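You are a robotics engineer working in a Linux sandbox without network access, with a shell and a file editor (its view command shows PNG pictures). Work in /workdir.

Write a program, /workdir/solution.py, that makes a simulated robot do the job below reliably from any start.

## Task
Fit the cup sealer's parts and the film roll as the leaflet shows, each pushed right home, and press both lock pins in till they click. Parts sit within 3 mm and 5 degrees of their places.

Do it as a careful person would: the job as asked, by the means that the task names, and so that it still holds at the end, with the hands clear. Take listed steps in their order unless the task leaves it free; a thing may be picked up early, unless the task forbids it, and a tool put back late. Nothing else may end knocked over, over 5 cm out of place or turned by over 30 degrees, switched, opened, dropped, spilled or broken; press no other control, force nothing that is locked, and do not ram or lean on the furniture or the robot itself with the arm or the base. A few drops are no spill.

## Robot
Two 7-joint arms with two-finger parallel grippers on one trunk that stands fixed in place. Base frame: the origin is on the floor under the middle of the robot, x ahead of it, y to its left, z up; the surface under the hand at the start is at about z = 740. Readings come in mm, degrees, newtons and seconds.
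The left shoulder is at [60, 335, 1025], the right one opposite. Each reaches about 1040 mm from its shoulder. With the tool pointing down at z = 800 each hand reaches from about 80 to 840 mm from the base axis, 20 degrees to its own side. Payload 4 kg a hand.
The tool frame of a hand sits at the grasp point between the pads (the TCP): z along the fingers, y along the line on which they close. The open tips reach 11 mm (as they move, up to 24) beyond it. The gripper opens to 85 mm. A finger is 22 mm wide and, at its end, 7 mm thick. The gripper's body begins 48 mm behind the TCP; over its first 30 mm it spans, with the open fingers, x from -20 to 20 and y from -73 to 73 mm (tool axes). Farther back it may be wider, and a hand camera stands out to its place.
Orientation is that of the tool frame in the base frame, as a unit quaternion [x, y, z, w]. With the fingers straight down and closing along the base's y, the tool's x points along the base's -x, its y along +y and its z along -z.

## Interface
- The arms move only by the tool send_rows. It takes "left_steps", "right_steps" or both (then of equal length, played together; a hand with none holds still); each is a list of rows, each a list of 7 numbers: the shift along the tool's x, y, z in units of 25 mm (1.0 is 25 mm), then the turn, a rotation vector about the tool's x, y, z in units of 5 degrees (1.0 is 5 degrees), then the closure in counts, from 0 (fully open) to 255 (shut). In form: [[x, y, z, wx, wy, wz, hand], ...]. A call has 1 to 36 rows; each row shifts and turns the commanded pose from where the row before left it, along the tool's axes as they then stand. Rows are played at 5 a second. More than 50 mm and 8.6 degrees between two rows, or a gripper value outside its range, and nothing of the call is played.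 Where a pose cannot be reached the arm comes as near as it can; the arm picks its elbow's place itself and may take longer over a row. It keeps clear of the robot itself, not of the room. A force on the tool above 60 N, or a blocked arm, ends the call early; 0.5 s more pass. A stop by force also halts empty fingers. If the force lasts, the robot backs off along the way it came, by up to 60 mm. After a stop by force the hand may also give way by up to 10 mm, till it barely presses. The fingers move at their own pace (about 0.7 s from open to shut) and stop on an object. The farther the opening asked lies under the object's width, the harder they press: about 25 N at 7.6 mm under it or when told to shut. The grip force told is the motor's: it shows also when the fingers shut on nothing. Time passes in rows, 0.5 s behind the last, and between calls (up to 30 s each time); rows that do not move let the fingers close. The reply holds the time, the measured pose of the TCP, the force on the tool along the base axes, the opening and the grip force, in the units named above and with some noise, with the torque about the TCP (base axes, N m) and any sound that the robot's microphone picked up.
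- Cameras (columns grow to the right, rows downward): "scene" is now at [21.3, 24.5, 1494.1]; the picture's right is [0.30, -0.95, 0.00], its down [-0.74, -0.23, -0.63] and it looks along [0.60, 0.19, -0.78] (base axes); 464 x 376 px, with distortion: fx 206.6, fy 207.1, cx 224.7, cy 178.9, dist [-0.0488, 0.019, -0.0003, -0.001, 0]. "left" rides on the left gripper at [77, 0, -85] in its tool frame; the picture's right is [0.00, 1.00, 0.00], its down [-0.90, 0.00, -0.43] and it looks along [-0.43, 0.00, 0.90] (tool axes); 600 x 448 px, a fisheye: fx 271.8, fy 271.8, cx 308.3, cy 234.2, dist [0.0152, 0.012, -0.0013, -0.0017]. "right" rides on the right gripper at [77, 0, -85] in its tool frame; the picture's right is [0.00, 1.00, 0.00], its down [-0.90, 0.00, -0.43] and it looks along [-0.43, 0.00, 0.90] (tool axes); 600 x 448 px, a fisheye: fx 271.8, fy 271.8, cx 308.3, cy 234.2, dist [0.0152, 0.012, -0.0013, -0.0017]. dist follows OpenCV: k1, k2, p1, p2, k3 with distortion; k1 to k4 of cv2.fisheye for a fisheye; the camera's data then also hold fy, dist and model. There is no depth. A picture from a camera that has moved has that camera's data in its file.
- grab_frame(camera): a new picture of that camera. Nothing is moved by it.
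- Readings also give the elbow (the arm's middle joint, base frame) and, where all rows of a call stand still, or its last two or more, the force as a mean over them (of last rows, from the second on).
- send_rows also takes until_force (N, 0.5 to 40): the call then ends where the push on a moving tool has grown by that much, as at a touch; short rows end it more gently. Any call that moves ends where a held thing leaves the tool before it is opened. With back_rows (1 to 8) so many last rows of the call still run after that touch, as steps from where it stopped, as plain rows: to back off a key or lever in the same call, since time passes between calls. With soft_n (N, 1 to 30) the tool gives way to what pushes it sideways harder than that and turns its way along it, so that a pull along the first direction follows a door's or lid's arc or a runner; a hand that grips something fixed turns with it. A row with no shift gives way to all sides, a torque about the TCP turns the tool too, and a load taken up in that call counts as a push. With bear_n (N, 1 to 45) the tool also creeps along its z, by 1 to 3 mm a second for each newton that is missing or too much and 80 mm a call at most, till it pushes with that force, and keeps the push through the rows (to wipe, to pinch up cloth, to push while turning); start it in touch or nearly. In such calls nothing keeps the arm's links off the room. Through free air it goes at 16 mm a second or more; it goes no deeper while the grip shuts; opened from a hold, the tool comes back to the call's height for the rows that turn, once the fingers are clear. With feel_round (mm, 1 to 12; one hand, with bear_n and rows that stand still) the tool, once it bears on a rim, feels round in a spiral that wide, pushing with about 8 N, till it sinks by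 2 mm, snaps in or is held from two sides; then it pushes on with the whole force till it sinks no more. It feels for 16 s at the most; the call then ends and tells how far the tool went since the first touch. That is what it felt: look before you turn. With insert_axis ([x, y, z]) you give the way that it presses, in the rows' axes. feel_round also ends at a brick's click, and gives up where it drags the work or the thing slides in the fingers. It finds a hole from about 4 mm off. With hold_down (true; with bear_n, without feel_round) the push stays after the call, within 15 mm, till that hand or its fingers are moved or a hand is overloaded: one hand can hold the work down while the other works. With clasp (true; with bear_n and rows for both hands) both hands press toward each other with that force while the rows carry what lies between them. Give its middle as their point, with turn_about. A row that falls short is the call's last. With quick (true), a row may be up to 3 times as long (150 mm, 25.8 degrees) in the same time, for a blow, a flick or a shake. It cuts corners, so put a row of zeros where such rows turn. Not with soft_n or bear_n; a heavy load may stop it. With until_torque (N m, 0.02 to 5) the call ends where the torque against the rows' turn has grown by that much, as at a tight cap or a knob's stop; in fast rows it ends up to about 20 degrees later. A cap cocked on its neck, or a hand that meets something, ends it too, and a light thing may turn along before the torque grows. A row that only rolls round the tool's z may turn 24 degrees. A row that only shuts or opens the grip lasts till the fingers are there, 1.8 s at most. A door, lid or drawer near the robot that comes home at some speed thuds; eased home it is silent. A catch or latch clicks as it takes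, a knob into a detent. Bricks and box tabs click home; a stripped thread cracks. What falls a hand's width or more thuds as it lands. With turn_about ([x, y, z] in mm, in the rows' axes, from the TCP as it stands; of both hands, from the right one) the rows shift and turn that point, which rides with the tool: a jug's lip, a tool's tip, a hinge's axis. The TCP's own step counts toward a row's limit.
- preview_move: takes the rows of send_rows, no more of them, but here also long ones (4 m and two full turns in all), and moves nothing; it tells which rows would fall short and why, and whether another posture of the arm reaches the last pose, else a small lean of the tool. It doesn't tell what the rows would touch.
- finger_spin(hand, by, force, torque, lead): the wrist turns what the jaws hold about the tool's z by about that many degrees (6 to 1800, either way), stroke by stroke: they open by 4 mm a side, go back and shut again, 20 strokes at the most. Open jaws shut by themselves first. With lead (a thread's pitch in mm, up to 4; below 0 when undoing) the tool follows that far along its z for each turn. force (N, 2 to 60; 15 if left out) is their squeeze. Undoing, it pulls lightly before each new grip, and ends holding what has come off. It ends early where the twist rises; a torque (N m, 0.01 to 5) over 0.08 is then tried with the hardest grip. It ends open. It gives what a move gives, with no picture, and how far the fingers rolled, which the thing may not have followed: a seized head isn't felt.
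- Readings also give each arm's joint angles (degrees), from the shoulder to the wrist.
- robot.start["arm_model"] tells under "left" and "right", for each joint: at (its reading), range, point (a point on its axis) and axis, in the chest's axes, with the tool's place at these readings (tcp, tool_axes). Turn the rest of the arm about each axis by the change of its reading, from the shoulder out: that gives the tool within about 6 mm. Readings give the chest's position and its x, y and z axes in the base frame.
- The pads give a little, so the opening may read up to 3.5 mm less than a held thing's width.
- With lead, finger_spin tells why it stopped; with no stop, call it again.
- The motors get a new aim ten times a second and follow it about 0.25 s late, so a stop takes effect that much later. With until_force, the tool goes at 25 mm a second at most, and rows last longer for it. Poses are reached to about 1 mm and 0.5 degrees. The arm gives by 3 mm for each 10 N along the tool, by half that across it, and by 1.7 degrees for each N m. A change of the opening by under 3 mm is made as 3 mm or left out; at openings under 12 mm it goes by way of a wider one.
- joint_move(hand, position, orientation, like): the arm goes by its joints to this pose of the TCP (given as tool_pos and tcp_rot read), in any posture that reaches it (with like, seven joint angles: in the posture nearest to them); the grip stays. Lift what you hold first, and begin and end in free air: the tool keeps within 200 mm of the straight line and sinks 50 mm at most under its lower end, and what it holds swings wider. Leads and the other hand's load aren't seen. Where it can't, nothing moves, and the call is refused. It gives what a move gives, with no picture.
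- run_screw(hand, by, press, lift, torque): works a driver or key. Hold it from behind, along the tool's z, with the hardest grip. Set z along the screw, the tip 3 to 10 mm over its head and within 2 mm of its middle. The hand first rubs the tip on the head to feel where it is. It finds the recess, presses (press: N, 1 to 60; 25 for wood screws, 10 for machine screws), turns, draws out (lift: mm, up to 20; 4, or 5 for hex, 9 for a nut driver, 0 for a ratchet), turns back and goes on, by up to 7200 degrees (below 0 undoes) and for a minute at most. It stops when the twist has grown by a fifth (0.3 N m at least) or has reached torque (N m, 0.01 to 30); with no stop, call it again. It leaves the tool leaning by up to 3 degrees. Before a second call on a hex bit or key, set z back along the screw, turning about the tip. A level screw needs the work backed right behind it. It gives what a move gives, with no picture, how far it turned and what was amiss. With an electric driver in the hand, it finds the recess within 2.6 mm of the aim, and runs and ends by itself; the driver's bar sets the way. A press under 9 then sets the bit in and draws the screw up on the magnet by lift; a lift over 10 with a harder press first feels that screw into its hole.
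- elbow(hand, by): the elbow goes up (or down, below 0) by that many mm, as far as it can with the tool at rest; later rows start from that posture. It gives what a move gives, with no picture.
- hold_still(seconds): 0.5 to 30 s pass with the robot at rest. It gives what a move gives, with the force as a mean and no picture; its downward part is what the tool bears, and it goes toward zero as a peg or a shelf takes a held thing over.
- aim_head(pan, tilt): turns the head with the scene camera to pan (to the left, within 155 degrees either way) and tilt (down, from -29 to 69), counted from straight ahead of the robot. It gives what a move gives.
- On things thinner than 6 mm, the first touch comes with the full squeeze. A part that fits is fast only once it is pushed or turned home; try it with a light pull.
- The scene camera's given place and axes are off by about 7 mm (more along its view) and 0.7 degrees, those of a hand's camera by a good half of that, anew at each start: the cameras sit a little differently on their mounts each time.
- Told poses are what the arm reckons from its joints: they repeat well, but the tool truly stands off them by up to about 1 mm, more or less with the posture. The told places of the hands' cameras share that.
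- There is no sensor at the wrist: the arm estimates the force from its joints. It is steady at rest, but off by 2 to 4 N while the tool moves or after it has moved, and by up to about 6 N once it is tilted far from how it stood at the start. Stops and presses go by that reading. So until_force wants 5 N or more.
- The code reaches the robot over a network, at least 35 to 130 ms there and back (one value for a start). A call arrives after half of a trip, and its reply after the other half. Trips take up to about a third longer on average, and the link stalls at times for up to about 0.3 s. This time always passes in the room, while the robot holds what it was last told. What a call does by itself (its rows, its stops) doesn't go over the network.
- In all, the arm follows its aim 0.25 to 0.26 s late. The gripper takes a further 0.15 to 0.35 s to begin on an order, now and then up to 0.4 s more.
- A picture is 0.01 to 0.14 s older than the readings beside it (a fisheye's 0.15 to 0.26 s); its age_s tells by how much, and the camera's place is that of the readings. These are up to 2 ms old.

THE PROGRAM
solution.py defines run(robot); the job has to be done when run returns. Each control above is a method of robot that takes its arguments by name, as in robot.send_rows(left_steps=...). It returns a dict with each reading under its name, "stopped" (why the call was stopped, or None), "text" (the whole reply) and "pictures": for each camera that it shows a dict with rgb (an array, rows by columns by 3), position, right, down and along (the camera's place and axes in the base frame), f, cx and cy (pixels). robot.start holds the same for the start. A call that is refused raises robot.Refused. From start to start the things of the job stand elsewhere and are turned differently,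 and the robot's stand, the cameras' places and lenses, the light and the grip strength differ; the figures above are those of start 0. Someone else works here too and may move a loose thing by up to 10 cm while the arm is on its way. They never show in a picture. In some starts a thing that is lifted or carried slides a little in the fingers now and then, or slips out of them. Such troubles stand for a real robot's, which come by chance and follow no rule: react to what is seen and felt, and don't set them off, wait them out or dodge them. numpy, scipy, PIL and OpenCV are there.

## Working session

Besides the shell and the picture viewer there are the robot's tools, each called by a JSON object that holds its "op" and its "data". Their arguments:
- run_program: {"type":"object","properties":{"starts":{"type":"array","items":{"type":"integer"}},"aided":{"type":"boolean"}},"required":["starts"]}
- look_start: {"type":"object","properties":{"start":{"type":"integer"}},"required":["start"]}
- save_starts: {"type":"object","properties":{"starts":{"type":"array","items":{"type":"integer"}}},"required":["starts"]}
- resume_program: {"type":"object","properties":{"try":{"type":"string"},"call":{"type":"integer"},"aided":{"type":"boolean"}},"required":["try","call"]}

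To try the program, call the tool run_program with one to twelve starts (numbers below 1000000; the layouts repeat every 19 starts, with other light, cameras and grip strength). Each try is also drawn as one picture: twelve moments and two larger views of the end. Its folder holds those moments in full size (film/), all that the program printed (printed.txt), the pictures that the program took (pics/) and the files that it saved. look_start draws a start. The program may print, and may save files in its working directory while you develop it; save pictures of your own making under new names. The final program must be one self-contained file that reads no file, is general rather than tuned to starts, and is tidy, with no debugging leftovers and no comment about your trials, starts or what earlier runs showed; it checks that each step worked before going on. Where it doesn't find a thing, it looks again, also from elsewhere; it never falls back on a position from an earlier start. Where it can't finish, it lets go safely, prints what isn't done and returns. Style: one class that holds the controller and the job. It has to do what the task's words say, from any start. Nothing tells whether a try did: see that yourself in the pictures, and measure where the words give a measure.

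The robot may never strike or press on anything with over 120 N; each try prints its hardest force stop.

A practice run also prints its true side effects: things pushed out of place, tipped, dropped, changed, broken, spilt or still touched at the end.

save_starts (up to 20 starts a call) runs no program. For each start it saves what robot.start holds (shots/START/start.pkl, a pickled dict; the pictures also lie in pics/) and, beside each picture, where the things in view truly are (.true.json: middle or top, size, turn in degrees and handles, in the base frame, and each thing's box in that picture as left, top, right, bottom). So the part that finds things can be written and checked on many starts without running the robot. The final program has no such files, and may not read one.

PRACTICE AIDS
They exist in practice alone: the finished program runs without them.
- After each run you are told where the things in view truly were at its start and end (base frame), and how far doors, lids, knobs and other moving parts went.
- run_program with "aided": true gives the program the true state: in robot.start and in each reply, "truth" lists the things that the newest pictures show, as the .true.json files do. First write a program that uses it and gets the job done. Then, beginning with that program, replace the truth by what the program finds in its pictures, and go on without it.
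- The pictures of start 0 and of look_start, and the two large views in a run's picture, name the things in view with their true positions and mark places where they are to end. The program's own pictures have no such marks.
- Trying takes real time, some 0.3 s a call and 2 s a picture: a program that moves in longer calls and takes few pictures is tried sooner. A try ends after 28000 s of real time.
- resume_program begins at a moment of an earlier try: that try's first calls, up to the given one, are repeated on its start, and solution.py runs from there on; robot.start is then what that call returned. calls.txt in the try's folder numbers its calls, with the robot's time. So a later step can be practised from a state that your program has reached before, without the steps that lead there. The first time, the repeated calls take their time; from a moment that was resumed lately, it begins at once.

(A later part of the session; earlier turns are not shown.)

```bash
cd /workdir/dev; cat p1_geom.py p2_vis.py
```

```text
"""Assembles the cup sealer as its leaflet shows: pan, ring, rollers, reel, spool and lock pins."""
from collections import namedtuple
from types import SimpleNamespace

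import cv2
import numpy as np
from scipy import ndimage
from scipy.spatial.transform import Rotation

X, Y, Z = np.eye(3)
HANDS = ("left", "right")
TABLE_Z = 740.0


# ---------------------------------------------------------------- poses (4 x 4, mm and degrees)

def unit(v):
    v = np.asarray(v, float)
    return v / np.maximum(np.sqrt((v * v).sum(-1, keepdims=True)), 1e-12)


def cross(a, b):
    """As numpy's, but quicker for few vectors."""
    a, b = np.asarray(a), np.asarray(b)
    return a.take((1, 2, 0), -1) * b.take((2, 0, 1), -1) - a.take((2, 0, 1), -1) * b.take((1, 2, 0), -1)


def pose(at=(0, 0, 0), axes=None):
    T = np.eye(4)
    T[:3, 3] = at
    if axes is not None:
        T[:3, :3] = axes
    return T


def shift(x=0.0, y=0.0, z=0.0):
    return pose((x, y, z))


def turn(axis, degrees):
    return pose(axes=Rotation.from_rotvec(np.radians(degrees) * np.asarray(axis, float)).as_matrix())


def aimed(at, z, x):
    """The pose at a point with its z along z and its x as near to x as can be."""
    z = unit(z)
    x = unit(x - z * np.dot(x, z))
    return pose(at, np.column_stack([x, cross(z, x), z]))


def twist(v):
    """The pose of a shift v[:3] and a rotation vector v[3:]."""
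    return pose(v[:3], Rotation.from_rotvec(v[3:6], degrees=True).as_matrix())


def untwist(T):
    return np.r_[T[:3, 3], Rotation.from_matrix(T[:3, :3]).as_rotvec(degrees=True)]


def inverse(T):
    return pose(-T[:3, 3] @ T[:3, :3], T[:3, :3].T)


def carry(T, points):
    return np.asarray(points, float) @ T[:3, :3].T + T[:3, 3]


def angle(a, b):
    return np.degrees(np.arccos(np.clip(np.dot(unit(a), unit(b)), -1, 1)))


def heading(degrees, rise=0.0):
    a, e = np.radians([degrees, rise])
    return np.array([np.cos(a) * np.cos(e), np.sin(a) * np.cos(e), np.sin(e)])


def line(A, B, step, turn_step=8.0):
    """Evenly spaced poses from A (left out) to B."""
    v = untwist(inverse(A) @ B)
    n = int(np.ceil(max(np.linalg.norm(v[:3]) / step, np.linalg.norm(v[3:]) / turn_step, 1)))
    return [A @ twist(v * i / n) for i in range(1, n + 1)]


# ---------------------------------------------------------------- solids

# A box (axis None) or a tube along an axis. Its tint is the mix of colours by which its outline is sought,
# blunt the radius of a box's edges, and creases tells whether the rims of a tube's ends show against itself.
Solid = namedtuple("Solid", "middle half axis bore tint blunt creases")
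RED, BLUE, YELLOW, ORANGE = (1, -0.5, -0.5), (-0.8, -0.2, 1), (0.5, 0.5, -1), (1, 0, -1)
DARK, PALE, ANY = (-0.33, -0.33, -0.33), (-0.6, 0.6, 0.6), (0, 0, 0)


def box(x, y, z, tint=None, blunt=0.0):
    ends = np.array([x, y, z], float)
    return Solid(ends.mean(1), np.abs(ends[:, 1] - ends[:, 0]) / 2, None, 0.0, tint, blunt, False)


def tube(radius, span, bore=0.0, tint=None, axis=2, at=(0, 0, 0), creases=False):
    middle, half = np.array(at, float), np.full(3, float(radius))
    middle[axis], half[axis] = np.mean(span), abs(span[1] - span[0]) / 2
    return Solid(middle, half, axis, bore, tint, 0.0, creases)


def depth_outside(solid, points):
    """Signed distance of points from a solid."""
    d = np.abs(points - solid.middle)
    if solid.axis is None:
        d = d - solid.half
    else:
        a, b, c = solid.axis, (solid.axis + 1) % 3, (solid.axis + 2) % 3
        r = np.hypot(d[:, b], d[:, c])
        across = np.maximum(r - solid.half[b], solid.bore - r) if solid.bore else r - solid.half[b]
        d = np.column_stack([across, d[:, a] - solid.half[a]])
    return np.linalg.norm(np.maximum(d, 0), axis=1) + np.minimum(d.max(1), 0)


def clearance(balls, bodies, cap=40.0):
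    """For sets of balls (n, m, 4), each set's least distance from the bodies [(solids, pose)], up to cap."""
    flat = balls.reshape(-1, 4)
    gap = np.full(len(flat), cap)
    reach = flat[:, 3:] + cap
    for solids, T in bodies:
        local = (flat[:, :3] - T[:3, 3]) @ T[:3, :3]
        low = np.min([s.middle - s.half for s in solids], 0)
        high = np.max([s.middle + s.half for s in solids], 0)
        near = np.flatnonzero((np.abs(local - (low + high) / 2) < (high - low) / 2 + reach).all(1))
        local, radius, least = local[near], flat[near, 3], gap[near]
        for solid in solids if len(near) else ():
            least = np.minimum(least, depth_outside(solid, local) - radius)
        gap[near] = least
    return gap.reshape(balls.shape[:2]).min(1)


def chain(a, b, radius, spacing=None):
    """A row of balls from a to b."""
    a, b = np.asarray(a, float), np.asarray(b, float)
    n = int(np.ceil(np.linalg.norm(b - a) / (spacing or 1.2 * radius))) + 1
    return np.column_stack([np.linspace(a, b, n), np.full(n, radius)])


def balls_of(solids):
    """Balls that stand for the outlines of solids."""
    out = []
    for s in solids:
        if s.axis is None:
            for a in range(3):
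                for i, j in ((1, 1), (1, -1), (-1, 1), (-1, -1)):
                    corner = np.roll([1, i, j], a) * s.half
                    out.append(chain(s.middle + corner, s.middle + corner * np.roll([-1, 1, 1], a), 0.5, 20))
        elif s.half[:2].min() < 25 and s.half[2] > s.half[0]:
            end = Z * (s.half[2] - s.half[0] * 0.7)
            out.append(chain(s.middle - end, s.middle + end, s.half[0]))
        else:
            around = np.linspace(0, 360, int(s.half[0] / 3) + 6, endpoint=False)
            for spoke in (heading(a) * s.half[0] for a in around):
                out.append(chain(s.middle + spoke - Z * s.half[2], s.middle + spoke + Z * s.half[2], 0.5, 25))
    return np.vstack(out)


def carry_balls(T, balls):
    """Balls (m, 4) at each of the poses T (n, 4, 4)."""
    at = balls[:, :3] @ T[:, :3, :3].transpose(0, 2, 1) + T[:, None, :3, 3]
    return np.concatenate([at, np.broadcast_to(balls[:, 3:], at.shape[:2] + (1,))], 2)


# ---------------------------------------------------------------- the hand

CAMERA_MOUNT = aimed((77, 0, -85), (-0.4305, 0, 0.9026), Y)


def finger_tip(opening):
    """How far the tips reach beyond the TCP."""
    return np.sqrt(57.5 ** 2 - (opening / 2 - 5.7) ** 2) - 33.0


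def finger_balls(opening):
    """Both fingers with their links, in the tool frame."""
    w, tip = opening / 2, finger_tip(opening)
    swing = 0.8 * (1 - opening / 85.4)
    knuckle = (30.6 + 32.1 * np.cos(swing - 0.19), -83.5 + 32.1 * np.sin(swing - 0.19))
    half = [chain((x, w + 3.3, tip - 3.3), (x, w + 3.3, tip - 36), 3.4, 7) for x in (-7.8, 0, 7.8)]
    for side in (-1, 1):
        half += [chain((side * 4, w + 9, tip - 12), (side * 4, w + 9, tip - 38), 4.6, 9),
                 chain((side * 7, w + 9, tip - 44), (side * 7, w + 17, tip - 47), 6.5, 9),
                 chain((side * 12.5, w + 4, tip - 47), (side * 12.5, 13.2, -77.5), 7, 12),
                 chain((side * 10, w + 25.5, tip - 52), (side * 10, *knuckle), 7.5, 12)]
    half = np.vstack(half + [chain((0, *knuckle), (0, 36, -85), 10, 14)])
    return np.vstack([half, half * (1, -1, 1, 1)])


PALM_BALLS = np.vstack([chain((0, -12, -66), (0, 12, -66), 17, 12), chain((0, -20, -85), (0, 20, -85), 22, 20)])
WRIST_BALLS = np.vstack([chain((0, 0, -122), (0, 0, -160), 41, 20), chain((45, 0, -118), (82, 0, -99), 19),
                         chain((58, -32, -156), (58, 32, -156), 20)]
                        + [chain((-41, y, -93), (-41, y, -110), 14) for y in (-10, 10)])
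BODY_BALLS = np.vstack([PALM_BALLS, WRIST_BALLS])


def hand_balls(opening):
    return np.vstack([finger_balls(opening), BODY_BALLS])


# ---------------------------------------------------------------- the arms

Arm = namedtuple("Arm", "points axes tool limits")  # joints' points and axes and the tool, all at zero readings


def joint_frames(arm, q):
    """For postures q (n, 7): the joints' points and axes (n, 7, 3) and the tool's poses."""
    q = np.radians(np.atleast_2d(q))
    R, t = np.broadcast_to(np.eye(3), (len(q), 3, 3)), np.zeros((len(q), 3))
    points, axes = [], []
    for i, (point, axis) in enumerate(zip(arm.points, arm.axes)):
        points.append(R @ point + t)
        axes.append(R @ axis)
        K = cross(np.eye(3), axis)
        R = R @ (np.eye(3) + np.sin(q[:, i, None, None]) * K + (1 - np.cos(q[:, i, None, None])) * (K @ K))
        t = points[-1] - R @ point
    T = np.zeros((len(q), 4, 4))
    T[:, :3, :3], T[:, :3, 3], T[:, 3, 3] = R, t, 1
    return np.stack(points, 1), np.stack(axes, 1), T @ arm.tool


def arm_from(model, chest):
    read = Arm(carry(chest, model["point"]), unit(model["axis"]) @ chest[:3, :3].T,
               chest @ pose(model["tcp"], Rotation.from_matrix(np.transpose(model["tool_axes"])).as_matrix()),
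               np.array(model["range"], float))
    points, axes, tool = joint_frames(read, -np.array(model["at"]))
    return Arm(points[0], axes[0], tool[0], read.limits)


def follow(arm, q, goals, rounds=2):
    """Brings postures to poses by the least joint motion, as the robot does; also gives what is left over."""
    for i in range(rounds + 1):
        points, axes, T = joint_frames(arm, q)
        swing = cross(T[:, :3, :3].swapaxes(-1, -2), goals[..., :3, :3].swapaxes(-1, -2)).sum(-2) / 2
        miss = np.concatenate([goals[..., :3, 3] - T[:, :3, 3], 300 * swing], 1)
        if i == rounds:
            return q, np.linalg.norm(miss, axis=1)
        J = np.concatenate([cross(axes, T[:, None, :3, 3] - points), 300 * axes], 2)
        step = J @ np.linalg.solve(J.transpose(0, 2, 1) @ J + 40 * np.eye(6), miss[..., None])
        q = q + np.degrees(step[..., 0])


def postures(arm, goals, swivels=np.arange(-100, 101, 20)):
    """Many postures for each of the poses: the index of each one's pose, and its joint angles."""
    def about(axis, t):
        return Rotation.from_rotvec(t[:, None] * axis).as_matrix()

    upper, fore = (np.linalg.norm(arm.points[i + 2] - arm.points[i]) for i in (1, 3))
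    index = np.repeat(np.arange(len(goals)), len(swivels))
    G, swivel = np.asarray(goals)[index], np.radians(np.tile(swivels, len(goals)))[:, None]
    wrist = G[:, :3, 3] - G[:, :3, 2] * np.linalg.norm(arm.tool[:3, 3] - arm.points[5]) - arm.points[1]
    span = np.clip(np.linalg.norm(wrist, axis=1, keepdims=True), upper - fore + 1, upper + fore - 1)
    n = unit(wrist)
    up = unit(Z - n * n[:, 2:])
    along = (span ** 2 + upper ** 2 - fore ** 2) / (2 * span)
    elbow = n * along + np.sqrt(upper ** 2 - along ** 2) * (np.cos(swivel) * up + np.sin(swivel) * cross(n, up))
    t = [np.arctan2(elbow[:, 1], elbow[:, 0]), np.arccos(elbow[:, 2] / upper)]
    R = about(Z, t[0]) @ about(Y, t[1])
    f = np.einsum("nij,ni->nj", R, unit(n * span - elbow))
    t += [np.arctan2(f[:, 1], f[:, 0]), np.arccos(np.clip(f[:, 2], -1, 1))]
    M = (R @ about(Z, t[2]) @ about(Y, t[3])).transpose(0, 2, 1) @ G[:, :3, :3] @ arm.tool[:3, :3].T
    t += [np.arctan2(M[:, 1, 2], M[:, 0, 2]), np.arccos(np.clip(M[:, 2, 2], -1, 1)), np.arctan2(M[:, 2, 1], -M[:, 2, 0])]
    q = np.degrees(np.column_stack(t)) * np.sign(arm.axes @ (Y + Z))
    for first in (0, 4):
        twin = q.copy()
        twin[:, first:first + 3] = q[:, first:first + 3] * (1, -1, 1) + (180, 0, 180)
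        q, index = np.vstack([q, twin]), np.r_[index, index]
    q = (q + 180) % 360 - 180
    keep = (slack(arm, q) > -5) & (np.abs(q[:, 0]) < 125)
    q, left_over = follow(arm, q[keep], np.asarray(goals)[index[keep]], 4)
    good = (left_over < 1) & (slack(arm, q) > 0)
    return index[keep][good], q[good]


JOINT_RESERVE = np.array([25, 15, 25, 4, 25, 6, 25])


def slack(arm, q):
    """Degrees that postures have left before a joint comes too near its limit."""
    return (np.minimum(q - arm.limits[:, 0], arm.limits[:, 1] - q) - JOINT_RESERVE).min(-1)


def link_balls(points):
    """The upper arm, forearm and wrist of postures, from their joints' points."""
    out = []
    for a, b, shares, radius in ((1, 3, np.linspace(0.3, 1, 8), 54), (3, 5, np.linspace(0.14, 1, 8), 49),
                                 (5, 6, np.linspace(0.25, 0.9, 4), 45)):
        at = points[:, a, None] + shares[:, None] * (points[:, b] - points[:, a])[:, None]
        out.append(np.concatenate([at, np.full(at.shape[:2] + (1,), radius)], 2))
    return np.concatenate(out, 1)


# ---------------------------------------------------------------- cameras and outline fitting

# A picture with the camera's told pose and its lens; balls stand for the parts of the robot that may block it.
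View = namedtuple("View", "camera rgb pose focal middle dist fisheye balls")


def view_of(camera, picture, balls):
    axes = Rotation.from_matrix(np.column_stack([picture[k] for k in ("right", "down", "along")])).as_matrix()
    rgb = np.asarray(picture["rgb"], np.float32)
    grey = rgb.mean(2)
    neutral = rgb[(grey > np.percentile(grey, 40)) & (np.ptp(rgb, axis=2) < 0.35 * grey + 1)]
    cast = np.median(neutral / (neutral.mean(1, keepdims=True) + 1e-3), 0) if len(neutral) > 100 else 1
    return View(camera, (rgb / cast).astype(np.float32), pose(picture["position"], axes),
                np.array([picture["f"], picture.get("fy", picture["f"])]), np.array([picture["cx"], picture["cy"]]),
                np.array(picture["dist"], float), picture["model"] == "fisheye", balls)


def bend(view, t):
    """The lens's radial stretch at an angle (fisheye) or a tangent t from its axis."""
    k = view.dist if view.fisheye else (view.dist[0], view.dist[1], view.dist[4], 0)
    t = t * t
    return 1 + t * (k[0] + t * (k[1] + t * (k[2] + t * k[3])))


def project(view, points):
    """Pixels of points in the camera's frame."""
    r = np.hypot(points[..., 0], points[..., 1]) + 1e-9
    t = np.minimum(np.arctan2(r, points[..., 2]), 1.4)
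    t = t if view.fisheye else np.tan(t)
    return points[..., :2] * (t * bend(view, t) / r)[..., None] * view.focal + view.middle


def rays(view, pixels):
    """Directions of pixels in the camera's frame."""
    flat = (np.asarray(pixels, float) - view.middle) / view.focal
    t = r = np.linalg.norm(flat, axis=-1, keepdims=True) + 1e-9
    for _ in range(8):
        t = r / bend(view, t)
    t = t if view.fisheye else np.arctan(t)
    return np.concatenate([flat / r * np.sin(t), np.cos(t)], -1)


def in_picture(view, pixels, border=4):
    size = np.array(view.rgb.shape[1::-1])
    inside = ((pixels > border) & (pixels < size - 1 - border)).all(-1)
    if view.fisheye:
        inside &= np.linalg.norm((pixels - view.middle) / view.focal, axis=-1) < 1.08 - border / view.focal[0]
    return inside


def sample(image, pixels):
    flat = np.resize(pixels.astype(np.float32), (pixels.size // 2000 + 1, 1000, 2))
    got = cv2.remap(image, flat, None, cv2.INTER_LINEAR, borderMode=cv2.BORDER_REPLICATE)
    return got.reshape((-1,) + image.shape[2:])[:pixels.size // 2].reshape(pixels.shape[:-1] + image.shape[2:])


def blocked(solids, eye, points):
    """Which points the solids hide from the eye."""
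    way = points - eye
    way = np.where(np.abs(way) < 1e-9, 1e-9, way)
    hit = np.zeros(len(points), bool)
    for s in solids:
        start = eye - s.middle
        t0, t1 = (-s.half - start) / way, (s.half - start) / way
        enter, leave = np.maximum(np.minimum(t0, t1).max(1), 0), np.minimum(np.maximum(t0, t1).min(1), 1)
        i = np.flatnonzero(enter < leave)
        if s.axis is None or not len(i):
            hit[i] = True
            continue
        flat = [(s.axis + 1) % 3, (s.axis + 2) % 3]
        o, d = start[flat], way[i][:, flat]
        dd = (d * d).sum(1)
        nearest = -(d @ o) / dd
        off = o @ o - nearest ** 2 * dd
        outer, inner = (np.sqrt(np.maximum(r * r - off, 0) / dd) for r in (s.half[flat[0]], s.bore))
        enter, leave = np.maximum(enter[i], nearest - outer), np.minimum(leave[i], nearest + outer)
        hit[i] |= (enter < leave) & ((enter < nearest - inner) | (leave > nearest + inner))
    return hit


def behind_balls(balls, eye, points):
    way = points - eye
    length = np.linalg.norm(way, axis=1, keepdims=True)
    to = balls[:, :3] - eye
    along = np.clip(way / length @ to.T, 0, length)
    return ((to * to).sum(1) - 2 * along * (way / length @ to.T) + along ** 2 < balls[:, 3] ** 2).any(1)


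def solid_outline(s, eye, spacing):
    """Stretches of a solid's outline as the eye sees it: points, tangents, outward ways, and if it is a crease."""
    def spread(half):
        n = int(2 * half / spacing)
        return ((np.arange(n) + 0.5) / max(n, 1) * 2 - 1)[:, None] * half

    axes, to_eye = np.eye(3), eye - s.middle
    if s.axis is None:
        facing = np.sign(to_eye) * (np.abs(to_eye) > s.half - s.blunt)
        for a, i, j in ((a, i, j) for a in range(3) for i in (-1, 1) for j in (-1, 1)):
            b, c = (a + 1) % 3, (a + 2) % 3
            if (facing[b] == i) != (facing[c] == j):
                corner = (axes[b] * i + axes[c] * j) * (s.half - s.blunt)
                out = unit(cross(axes[a], to_eye - corner))
                out = out * np.sign(out @ (axes[b] * i + axes[c] * j))
                yield corner + out * s.blunt + spread(s.half[a] - s.blunt - 1) * axes[a], axes[a], out, False
        return
    axis, radius = axes[s.axis], s.half[(s.axis + 1) % 3]
    across = to_eye - axis * to_eye[s.axis] + 1e-6 * axes[(s.axis + 1) % 3]
    u, v = unit(across), cross(axis, unit(across))
    for r, side in ((radius, 1), (s.bore, -1))[:1 + (s.bore > 0)]:
        around = spread(np.pi * r) / r
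        spoke = np.cos(around) * u + np.sin(around) * v
        for end in (-1, 1):
            at = spoke * r + axis * end * s.half[s.axis]
            wall, cap = side * ((to_eye - at) * spoke).sum(1) > 0, end * to_eye[s.axis] > s.half[s.axis]
            out = unit(cross(cross(axis, spoke), to_eye - at))
            out = out * np.sign((out * (side * spoke + end * axis)).sum(1, keepdims=True))
            for keep, crease in ((wall != cap, side < 0), (wall & cap & s.creases, True)):
                if s.creases or not crease or s.tint == PALE:
                    yield at[keep], cross(axis, spoke[keep]), out[keep], crease and s.tint != PALE
    share = radius / np.linalg.norm(across)
    for side in (-1, 1) if share < 1 else ():
        out = share * u + side * np.sqrt(1 - share ** 2) * v
        yield out * radius + spread(s.half[s.axis]) * axis, axis, out, False


def outline(view, eye_pose, solids, T, others=(), spacing=5.0):
    """The visible outline of a body at the pose T, about every so many pixels.

    Gives the points in the body's frame, their pixels, their outward ways in the picture, tints and solids."""
    into_eye = inverse(eye_pose) @ T
    eye = inverse(into_eye)[:3, 3]
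    parts = []
    for i, s in enumerate(solids):
        step = max(spacing * np.linalg.norm(eye - s.middle) / view.focal[0], 1.0)
        for at, tangent, out, crease in solid_outline(s, eye, step) if s.tint else ():
            parts.append(np.hstack([np.broadcast_to(c, (len(at), np.shape(c)[-1]))
                                    for c in (at + s.middle, tangent, out, ANY if crease else s.tint, [i])]))
    rows = np.vstack(parts + [np.zeros((0, 13))])
    rows = rows[in_picture(view, project(view, carry(into_eye, rows[:, :3])))]
    rows = rows[~blocked(solids, eye, rows[:, :3] + 0.6 * rows[:, 6:9] + 0.6 * unit(eye - rows[:, :3]))]
    for other, place in others:
        local = inverse(place) @ T
        near = rows[:, :3] + 4 * unit(eye - rows[:, :3])
        rows = rows[~blocked(other, carry(local, eye), carry(local, near))]
    rows = rows[~behind_balls(view.balls, view.pose[:3, 3], carry(view.pose @ into_eye, rows[:, :3]))]
    pixels, along, out = (project(view, carry(into_eye, rows[:, :3] + 0.2 * d)) for d in (0, rows[:, 3:6], rows[:, 6:9]))
    normal = unit((along - pixels)[:, ::-1] * (1, -1))
    normal *= np.sign((normal * (out - pixels)).sum(1, keepdims=True))
    return rows[:, :3], pixels, normal, rows[:, 9:12], rows[:, 12].astype(int)


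def edge_offsets(view, pixels, normal, tint, reach):
    """How far along its normal the edge of each outline point lies in the picture, and how clear it is."""
    if not len(pixels):
        return np.zeros(0), np.zeros(0)
    steps = np.arange(-np.ceil(reach) - 2, np.ceil(reach) + 2.1, 0.5)
    spots = pixels[:, None] + steps[:, None] * normal[:, None]
    profile = np.mean([sample(view.rgb, spots + side * normal[:, None, ::-1] * (1, -1)) for side in (-1.5, 0, 1.5)], 0)
    profile = (profile / 255) ** 1.8  # lenses blur the light itself, so edges are placed in linear light
    slope = -2 * ndimage.gaussian_filter1d(profile, 1.6, axis=1, order=1, mode="nearest")
    score = np.where(tint.any(1)[:, None], (slope * tint[:, None]).sum(2), np.linalg.norm(slope, axis=2) * 0.6)
    light = ndimage.uniform_filter1d(profile.mean(2), 9, axis=1, mode="nearest") + 0.03
    before, at, after = score[:, :-2], score[:, 1:-1], score[:, 2:]
    clear = at / light[:, 1:-1]
    peaks = (at >= before) & (at > after) & (np.abs(steps[1:-1]) <= reach)
    worth = np.where(peaks, np.sqrt(np.maximum(clear, 0)) * np.exp(-0.7 * (steps[1:-1] / reach) ** 2), 0)
    row, best = np.arange(len(pixels)), worth.argmax(1)
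    before, at, after = before[row, best], at[row, best], after[row, best]
    offset = steps[1:-1][best] + 0.25 * (before - after) / np.minimum(before - 2 * at + after, -1e-9)
    return offset, np.where(worth[row, best] > 0, np.clip((clear[row, best] - 0.022) / 0.045, 0, 1), 0)


# One body in one picture: place(x) gives the poses of the camera and of the body for the unknowns x.
Sight = namedtuple("Sight", "view solids place others")
Fit = namedtuple("Fit", "x hits points")


def fit_outlines(sights, sigma, reaches=(10, 6, 3, 2), start=None):
    """Finds the unknowns, expected within sigma of zero, that lay the outlines on the pictures' edges.

    Also tells for each sight how many outline points then lie on edges, and how many there are."""
    sigma = np.asarray(sigma, float)
    x = np.zeros(len(sigma)) if start is None else np.array(start, float)
    for reach in reaches:
        found = []
        for s in sights:
            points, pixels, normal, tint, _ = outline(s.view, s.place(x)[0], s.solids, s.place(x)[1], s.others)
            offset, clear = edge_offsets(s.view, pixels, normal, tint, reach)
            found.append((points, pixels + offset[:, None] * normal, normal, clear))

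        def misses(v):
            return np.concatenate([((project(s.view, carry(inverse(eye) @ T, points)) - goal) * normal).sum(1)
                                   for s, (points, goal, normal, _) in zip(sights, found) for eye, T in [s.place(v)]])

        miss, clear = misses(x), np.concatenate([f[3] for f in found])
        J = np.column_stack([(misses(x + d) - miss) / 0.01 for d in 0.01 * np.eye(len(x))])
        step = np.zeros(len(x))
        for scale in np.geomspace(reach / 2, max(reach / 8, 0.4), 8):
            weight = clear / (1 + ((miss + J @ step) / scale) ** 2) ** 2 / max(scale, 1.0) ** 2
            normal_matrix = J.T @ (J * weight[:, None]) + np.diag(sigma ** -2)
            step = -np.linalg.solve(normal_matrix, J.T @ (weight * miss) + x / sigma ** 2)
        x = x + step
    good = np.split((np.abs(miss + J @ step) < 1.0) & (clear > 0.3), np.cumsum([len(f[0]) for f in found])[:-1])
    return Fit(x, np.array([g.sum() for g in good]), np.array([len(g) for g in good]))


def agreement(fit, sights=slice(None)):
    """The share of the outline that lies on edges; a short outline counts for less."""
    return fit.hits[sights].sum() / (fit.points[sights].sum() + 4)


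# ---------------------------------------------------------------- searching the table

HUES = {RED: (0, 14), ORANGE: (22, 12), YELLOW: (48, 13), BLUE: (225, 25)}


def colour_mask(view, tint):
    """Where the picture shows a tint, or nearly."""
    hue, saturation, value = cv2.split(cv2.cvtColor(cv2.GaussianBlur(view.rgb, (0, 0), 0.7), cv2.COLOR_RGB2HSV))
    if tint == DARK:
        mask = value < 0.55 * np.percentile(value, 85)
    else:
        mask = (np.abs((hue - HUES[tint][0] + 180) % 360 - 180) < HUES[tint][1]) & (saturation > 0.3) & (value > 25)
    return cv2.dilate(mask.astype(np.float32), np.ones((5, 5)))


def edge_field(view, tint, blur):
    """The ways out of a tint across the picture's edges, as pairs of numbers; for ANY with their angles doubled."""
    smooth = cv2.GaussianBlur(view.rgb, (0, 0), 0.8)
    down, right = np.gradient(smooth, axis=(0, 1))
    slope = (right + 1j * down) / (cv2.blur(smooth.mean(2), (7, 7)) + 25)[..., None]
    way = -slope @ np.array(tint) if any(tint) else (slope ** 2).mean(2)
    size = np.abs(way) if any(tint) else np.sqrt(np.abs(way))
    way = way / (np.abs(way) + 1e-12) * np.clip((size - 0.008) / 0.025, 0, 1)
    return cv2.GaussianBlur(np.dstack([way.real, way.imag]).astype(np.float32), (0, 0), blur)


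def scan(views, eyes, solids, badge, attitudes, places, step):
    """Tries a body in each attitude at the places (n, 3), a grid of that step; gives its likely poses, best first.

    With a badge, a tint and a point of the body, only places are tried where that point shows the tint."""
    into_eyes, needed = [inverse(eye) for eye in eyes], min(2, len(views))
    if badge:
        tint, mark = badge
        attitudes = [pose(-carry(T, mark) * (1, 1, 0)) @ T for T in attitudes]
        shown = np.zeros(len(places))
        for view, into_eye in zip(views, into_eyes):
            marks = places + carry(attitudes[0], mark)
            pixels = project(view, carry(into_eye, marks))
            i = np.flatnonzero((sample(colour_mask(view, tint), pixels) > 0.5) & in_picture(view, pixels))
            shown[i] += ~behind_balls(view.balls, view.pose[:3, 3], marks[i])
        places = places[shown >= (needed if tint == DARK else 1)]
    fields = [{tint: edge_field(view, tint, max(0.5 * step * view.focal[0] / (eye[2, 3] - TABLE_Z), 0.8))
               for tint in {s.tint for s in solids if s.tint} | {ANY}} for view, eye in zip(views, eyes)]
    cells, member = np.unique(np.round(places[:, :2] / (80 if len(attitudes) == 1 else 240)), axis=0, return_inverse=True)
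    found = []
    for near, attitude in ((places[member.ravel() == i], T) for i in range(len(cells)) for T in attitudes):
        total, seen = np.zeros(len(near)), 0
        for view, eye, into_eye, field in zip(views, eyes, into_eyes, fields):
            points, _, normal, tints, _ = outline(view._replace(balls=view.balls[:0]), eye, solids,
                                                  pose(near.mean(0)) @ attitude, (), 3.0)
            if len(points) < 8:
                continue
            few, seen = np.linspace(0, len(points) - 1, min(len(points), 60)).astype(int), seen + 1
            pixels = project(view, carry(into_eye, near[:, None] + carry(attitude, points[few])))
            for tint, image in field.items():
                own = (tints[few] == tint).all(1)
                way = (normal[few][own] @ (1, 1j)) ** (1 if any(tint) else 2)
                total += (sample(image, pixels[:, own]) * np.column_stack([way.real, way.imag])).sum((1, 2)) / len(few)
        found += [(total[i] / max(seen, needed), pose(near[i]) @ attitude) for i in np.argsort(-total)[:4]]
    return [T for _, T in sorted(found, key=lambda entry: -entry[0])]


def distinct(poses, count, distance, degrees):
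    """The first poses that differ from those before them by a distance or a turn."""
    kept = []
    for T in poses:
        steps = [untwist(inverse(K) @ T) for K in kept]
        if all(np.linalg.norm(v[:3]) > distance or np.linalg.norm(v[3:]) > degrees for v in steps):
            kept.append(T)
        if len(kept) == count:
            break
    return kept


def grid(x, y, z, step):
    return np.array([(a, b, z) for a in np.arange(*x, step) for b in np.arange(*y, step)])


def rib_turn(views, eyes, T):
    """By how many degrees the inner disc's ribs, whose tops are lighter than the gaps, are turned from T."""
    angles = np.arange(-30, 30)
    spots = np.array([[heading(a + rib) * r + 75 * Z for rib in range(0, 360, 60) for r in (19, 22, 25, 28)] for a in angles])
    spots, light = carry(T, spots), np.zeros(len(angles))
    for view, eye in zip(views, eyes):
        pixels = project(view, carry(inverse(eye), spots))
        seen = in_picture(view, pixels) & ~behind_balls(view.balls, view.pose[:3, 3], spots.reshape(-1, 3)).reshape(60, -1)
        grey = np.log(sample(view.rgb.mean(2), pixels) + 8)[:, seen.all(0)]
        if grey.size:
            grey = np.clip(grey - np.median(grey), -0.5, 0.3)
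            light += grey.sum(1) * ((eye[:3, 3] - T[:3, 3]) @ T[:3, 2] > 100) / np.linalg.norm(eye[:3, 3] - T[:3, 3])
    return angles[ndimage.gaussian_filter1d(light, 3, mode="wrap").argmax()]
```

```bash
cd /workdir/dev; cat p3_models.py
```

```text
# ---------------------------------------------------------------- the sealer and its parts

# The sealer's frame: on the table under its middle, x to the right as seen from its front, y to its back.
SPINDLE_X, SPINDLE_Z, SPINDLE_TIP, COLLAR_Y, PIN_Y = 118.0, 240.0, -58.0, 120.0, -40.0
AXLE_X, AXLE_Z, AXLE_TIP, PLATE_Y = 82.0, 156.0, -20.0, 126.0
HOLDER_Y, HOLDER_Z, BASE_Z, STOP_Y = -72.0, 138.0, 16.0, -14.0
SEALER = [
    box((-110, 110), (-140, 140), (4.7, BASE_Z), RED, 2), box((-110, 110), (-140, 140), (0, 4)),
    box((-150, 150), (PLATE_Y, 140), (141, 280), RED, 2), box((-100.5, 100.5), (PLATE_Y, 140), (BASE_Z, 141), RED, 2),
    box((-51.8, 51.8), (5.7, 124.5), (185.8, 300), RED, 3), box((-43.3, 43.3), (5.3, 5.5), (194.7, 290.7), PALE),
    tube(65.9, (128, HOLDER_Z), 50, PALE, at=(0, HOLDER_Y, 0)), box((-66, 66), (-21, PLATE_Y), (128, HOLDER_Z)),
    box((-65, 65), (-2, PLATE_Y), (BASE_Z, 128)), tube(46, (174, 186), at=(0, 64, 0)),
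    tube(13, (-8, 5), axis=1, at=(-10, 0, 240)), box((-14, 14), (65, 108), (300, 315)),
    box((-7, 7), (35, 75), (315, 355)), box((-13, 13), (-8, 48), (335, 398)),
    box((-57, 57), (STOP_Y, -10), (23, 24), PALE),
] + [solid for side in (-1, 1) for solid in (
    tube(7.9, (SPINDLE_TIP + 3, COLLAR_Y), 0, ANY, 1, (side * SPINDLE_X, 0, SPINDLE_Z)),
    tube(18, (COLLAR_Y, PLATE_Y), 0, (-1, 0.5, 0.2), 1, (side * SPINDLE_X, 0, SPINDLE_Z)),
    tube(3.9, (AXLE_TIP + 2.5, PLATE_Y), 0, ANY, 1, (side * AXLE_X, 0, AXLE_Z)),
    box((side * 57.5, side * 61.5), (-132, -2), (23, 24), PALE),
    box((side * 50, side * 66), (-58, -21), (128, HOLDER_Z)))]

# A part's frame: under its middle as it stands upright; the pan's handle is at -y, the inner disc has ribs along x.
PARTS = {
    "pan": [box((-55.8, 55.8), (-38, 74), (0, 18), DARK, 2), box((-19.7, 19.7), (-74, -38), (4, 17), DARK, 1)],
    "ring": [tube(48.5, (0, 10), 45), tube(58, (10, 14), 46, ANY, creases=True), tube(50, (14, 22), 45, ANY, creases=True)],
    "roller": [tube(8.9, (0, 135), 5, ANY, creases=True)],
    "inner disc": [tube(57.8, (0, 5), 8.5, DARK), tube(14, (74.8, 75), 8.5, ANY, creases=True), tube(14, (5, 75), 8.5),
                   tube(36.5, (5, 63), 14), tube(29, (63, 74), 14)],
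    "roll": [tube(47.8, (0, 130), 41, ANY), tube(40.8, (129.8, 130.1), 37.8, ANY, creases=True),
             tube(41, (0, 129.8), 37.8)],
    "outer disc": [tube(36.5, (0, 26), 8.5), tube(58, (26, 31), 8.5, BLUE), tube(13, (31, 43), 8.5, BLUE, creases=True)],
    "spool": [tube(40, (0, 4.8), 8.5, YELLOW), tube(22, (4.8, 137), 8.5, YELLOW),
              tube(13, (137, 153), 8.5, YELLOW, creases=True)],
    "pin": [tube(2.4, (0, 19), 0, ANY), tube(4.2, (19, 30), 0, ANY), tube(8, (30, 45), 0, ORANGE)],
}

# The leaflet's frame: the middle of its foot, y along the foot, z up along its face.
LEAFLET = [box((0, 2), (-210, 210), (0, 297), ANY), box((2, 25), (-210, 210), (0, 297))]
SHAPES = {**PARTS, "sealer": SEALER, "leaflet": LEAFLET}

# A point of each coloured thing that shows its tint; the roll's is the brown inside of its core.
BADGES = {"sealer": (RED, (0, 64, 300)), "pan": (DARK, (0, 18, 10)), "inner disc": (DARK, (0, 0, 40)),
          "roll": (ORANGE, (0, 0, 125)), "outer disc": (BLUE, (35, 0, 31)), "spool": (YELLOW, (0, 0, 90)),
          "pin": (ORANGE, (0, 0, 38))}


def lying(height, slope=0.0):
    """A round part on its side, its foot's middle at that height and its top sloping down."""
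    return [turn(Z, a) @ shift(z=height) @ turn(Y, 90 + slope) for a in range(0, 360, 15)]


# How things stand as a rule, and how they may lie when they have fallen over.
STANDING = {**{kind: [pose()] for kind in PARTS}, "pan": [turn(Z, a) for a in range(0, 360, 8)],
            "sealer": [turn(Z, a) for a in range(0, 360, 10)],
            "leaflet": [turn(Z, a) @ turn(Y, 27) for a in range(-30, 31, 5)]}
FALLEN = {"pan": [], "ring": [], "roller": lying(8.9), "inner disc": lying(54.7, 19), "roll": lying(47.8),
          "outer disc": [], "spool": lying(39.6, 7.7), "pin": lying(8)}

# The leaflet's steps: the part, its place in the sealer's frame, the way out of there, how far it slides on
# what takes it, the ways in by which it may come (offsets from its place, the last straight before it), and
# how far short of its place it may be let go, to be pushed from there.
Step = namedtuple("Step", "name kind home out travel ways shorts")


def on_shaft(name, kind, x, y, z, tip, shorts=(0,)):
    return Step(name, kind, shift(x, y, z) @ turn(X, 90), -Y, y - tip, [[(0, tip - y - 35, 0), (0, tip - y - 7, 0)]], shorts)


STEPS = [
    Step("drip pan", "pan", shift(0, STOP_Y - 74, BASE_Z), -Y, 25,
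         [[start, (0, -25, 16), (0, -25, 2)] for start in ((0, -140, 35), (-135, -25, 35), (135, -25, 35))], (0, 25)),
    Step("cup ring", "ring", shift(0, HOLDER_Y, HOLDER_Z - 10), Z, 10, [[(0, -35, 45), (0, 0, 35), (0, 0, 17)]], (0,)),
    on_shaft("left guide roller", "roller", -AXLE_X, PLATE_Y, AXLE_Z, AXLE_TIP, (0, 40)),
    on_shaft("right guide roller", "roller", AXLE_X, PLATE_Y, AXLE_Z, AXLE_TIP, (0, 40)),
    on_shaft("inner reel disc", "inner disc", -SPINDLE_X, COLLAR_Y, SPINDLE_Z, SPINDLE_TIP, (0, 45, 90)),
    on_shaft("film roll", "roll", -SPINDLE_X, COLLAR_Y - 5, SPINDLE_Z, SPINDLE_TIP, (0, 12, 25)),
    on_shaft("outer reel disc", "outer disc", -SPINDLE_X, COLLAR_Y - 109, SPINDLE_Z, SPINDLE_TIP, (0, 20)),
    on_shaft("take-up spool", "spool", SPINDLE_X, COLLAR_Y, SPINDLE_Z, SPINDLE_TIP, (0, 40)),
] + [Step(name, "pin", shift(x, PIN_Y, SPINDLE_Z + 8 - 19), Z, 19, [[(0, -25, 60), (0, 0, 40), (0, 0, 24)]], (0,))
     for name, x in (("left lock pin", -SPINDLE_X), ("right lock pin", SPINDLE_X))]

# The tool's pose in a part's frame, the part's width there, the opening to come with, and how little it is liked.
Grasp = namedtuple("Grasp", "pose width opening cost")


def grasps_at(place, span, width, margin, tilts, deep=24):
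    """Grasps along the y of a place, the pads' tips covering a span of its z; tilts maps leans to their costs."""
    pad = np.array([(x, 0, finger_tip(width) - d) for x in np.linspace(-11, 11, 12) for d in np.linspace(0, deep, 13)])
    found = []
    for tilt, cost in tilts.items():
        for flip in (0, 180):
            lean = turn(Y, tilt) @ turn(X, 180) @ turn(Z, flip)
            x, _, z = carry(lean, pad).T
            lift = span[0] - z.min()
            found.append(Grasp(place @ shift(-x[z + lift <= span[1]].mean(), 0, lift) @ lean, width, width + margin, cost))
    return found


def rib_pinch(tilts):
    """Grasps on the inner disc's rib, the pads clear of its hub."""
    found = grasps_at(pose(), (46, 70), 4, 16, tilts)
    corners = np.array([(x, 0, finger_tip(4)) for x in (-11, 11)])
    return [g._replace(pose=shift(16.5 - carry(g.pose, corners)[:, 0].min()) @ g.pose) for g in found]


GRASPS = {
    "pan": grasps_at(shift(y=-58) @ turn(Z, -90), (2.5, 17), 40, 20, {12: 5, 18: 0, 25: 0, 35: 0, 45: 10})
    + [grasp for side in (-1, 1) for grasp in grasps_at(shift(side * 36, -36.5), (5, 18), 3, 14, {side * 35: 40, side * 50: 45})],
    "ring": grasps_at(shift(y=46.8), (15, 22), 6.4, 17, {0: 0, 12: 10, -12: 10}),
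    "roller": grasps_at(pose(), (113, 135), 17.7, 18, {20: 0, 30: 0, 40: 0, 65: 10}, 20),
    "inner disc": rib_pinch({15: 5, 30: 0, 45: 0, 60: 10}) + grasps_at(pose(), (34, 63), 75, 10, {60: 15, 75: 15}),
    "roll": grasps_at(shift(y=41.2), (100, 130), 13.2, 21, {t: abs(t) / 3 for t in (-35, -25, -15, 15, 25, 35)}, 37),
    "outer disc": grasps_at(pose(), (32, 43), 26, 20, {0: 0, 15: 3, 30: 10, 45: 25}),
    "spool": grasps_at(pose(), (100, 135), 44, 22, {30: 10, 45: 0, 60: 0, 75: 10}, 30),
    "pin": grasps_at(pose(), (30, 45), 16, 20, {0: 0, 15: 0, 30: 5, 45: 15})
    + grasps_at(pose(), (29, 45), 16, 14, {60: 30, 75: 40, 90: 50}, 10),
}
SPINS = {kind: range(0, 360, {"pan": 360, "inner disc": 60}.get(kind, 20)) for kind in PARTS}
FIT_SPINS = {kind: range(0, 360, {"pan": 360, "roller": 10}.get(kind, 15)) for kind in PARTS}


def pushes_at(place, top, opening, tilts):
    """Like grasps, but with the tips, which stay at that opening, set on the face at the top of a place's z."""
    return grasps_at(place, (top, top + 1), opening, 0, {tilt: abs(tilt) / 3 for tilt in tilts})


PUSHES = {
    "pan": pushes_at(shift(z=11) @ turn(Z, 90) @ turn(Y, -90), 73.7, 0, (-45, -55, -65)),
    "ring": pushes_at(pose(), 22, 85, (0, 15)),
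    "roller": pushes_at(pose(), 135, 12.6, (15, 25, 35, 45)),
    "inner disc": pushes_at(pose(), 75, 21, (20, 35, 50, 65)),
    "roll": pushes_at(pose(), 130, 78, (0, 20, 35, 50, 65)),
    "outer disc": pushes_at(pose(), 31, 50, (0, 15, 30, 45)),
    "spool": pushes_at(pose(), 137, 31, (0, 15, 30, 45)),
    "pin": pushes_at(pose(), 45, 0, (0, 12, 25)),
}

# The wide open fingers in the tool's frame: their pads show how a hand's camera sits.
OPEN_FINGERS = [solid for side in (-1, 1) for solid in (
    box((-9.15, 10.1), (side * 41.9, side * 50.15), (-28, 8.95), DARK), box((-8, 8), (side * 49, side * 56), (-30, 2)),
    box((-19, 19), (side * 35, side * 75), (-60, -30)))]


def lowest(kind, T):
    """The height of a part's lowest point."""
    balls = balls_of(PARTS[kind])
    flat = abs(T[2, 2]) > 0.9
    return min(carry(T, [s.middle + side * s.half[2] * Z for s in PARTS[kind] for side in (-1, 1)])[:, 2]) if flat \
        else min(carry(T, balls[:, :3])[:, 2] - balls[:, 3])
```

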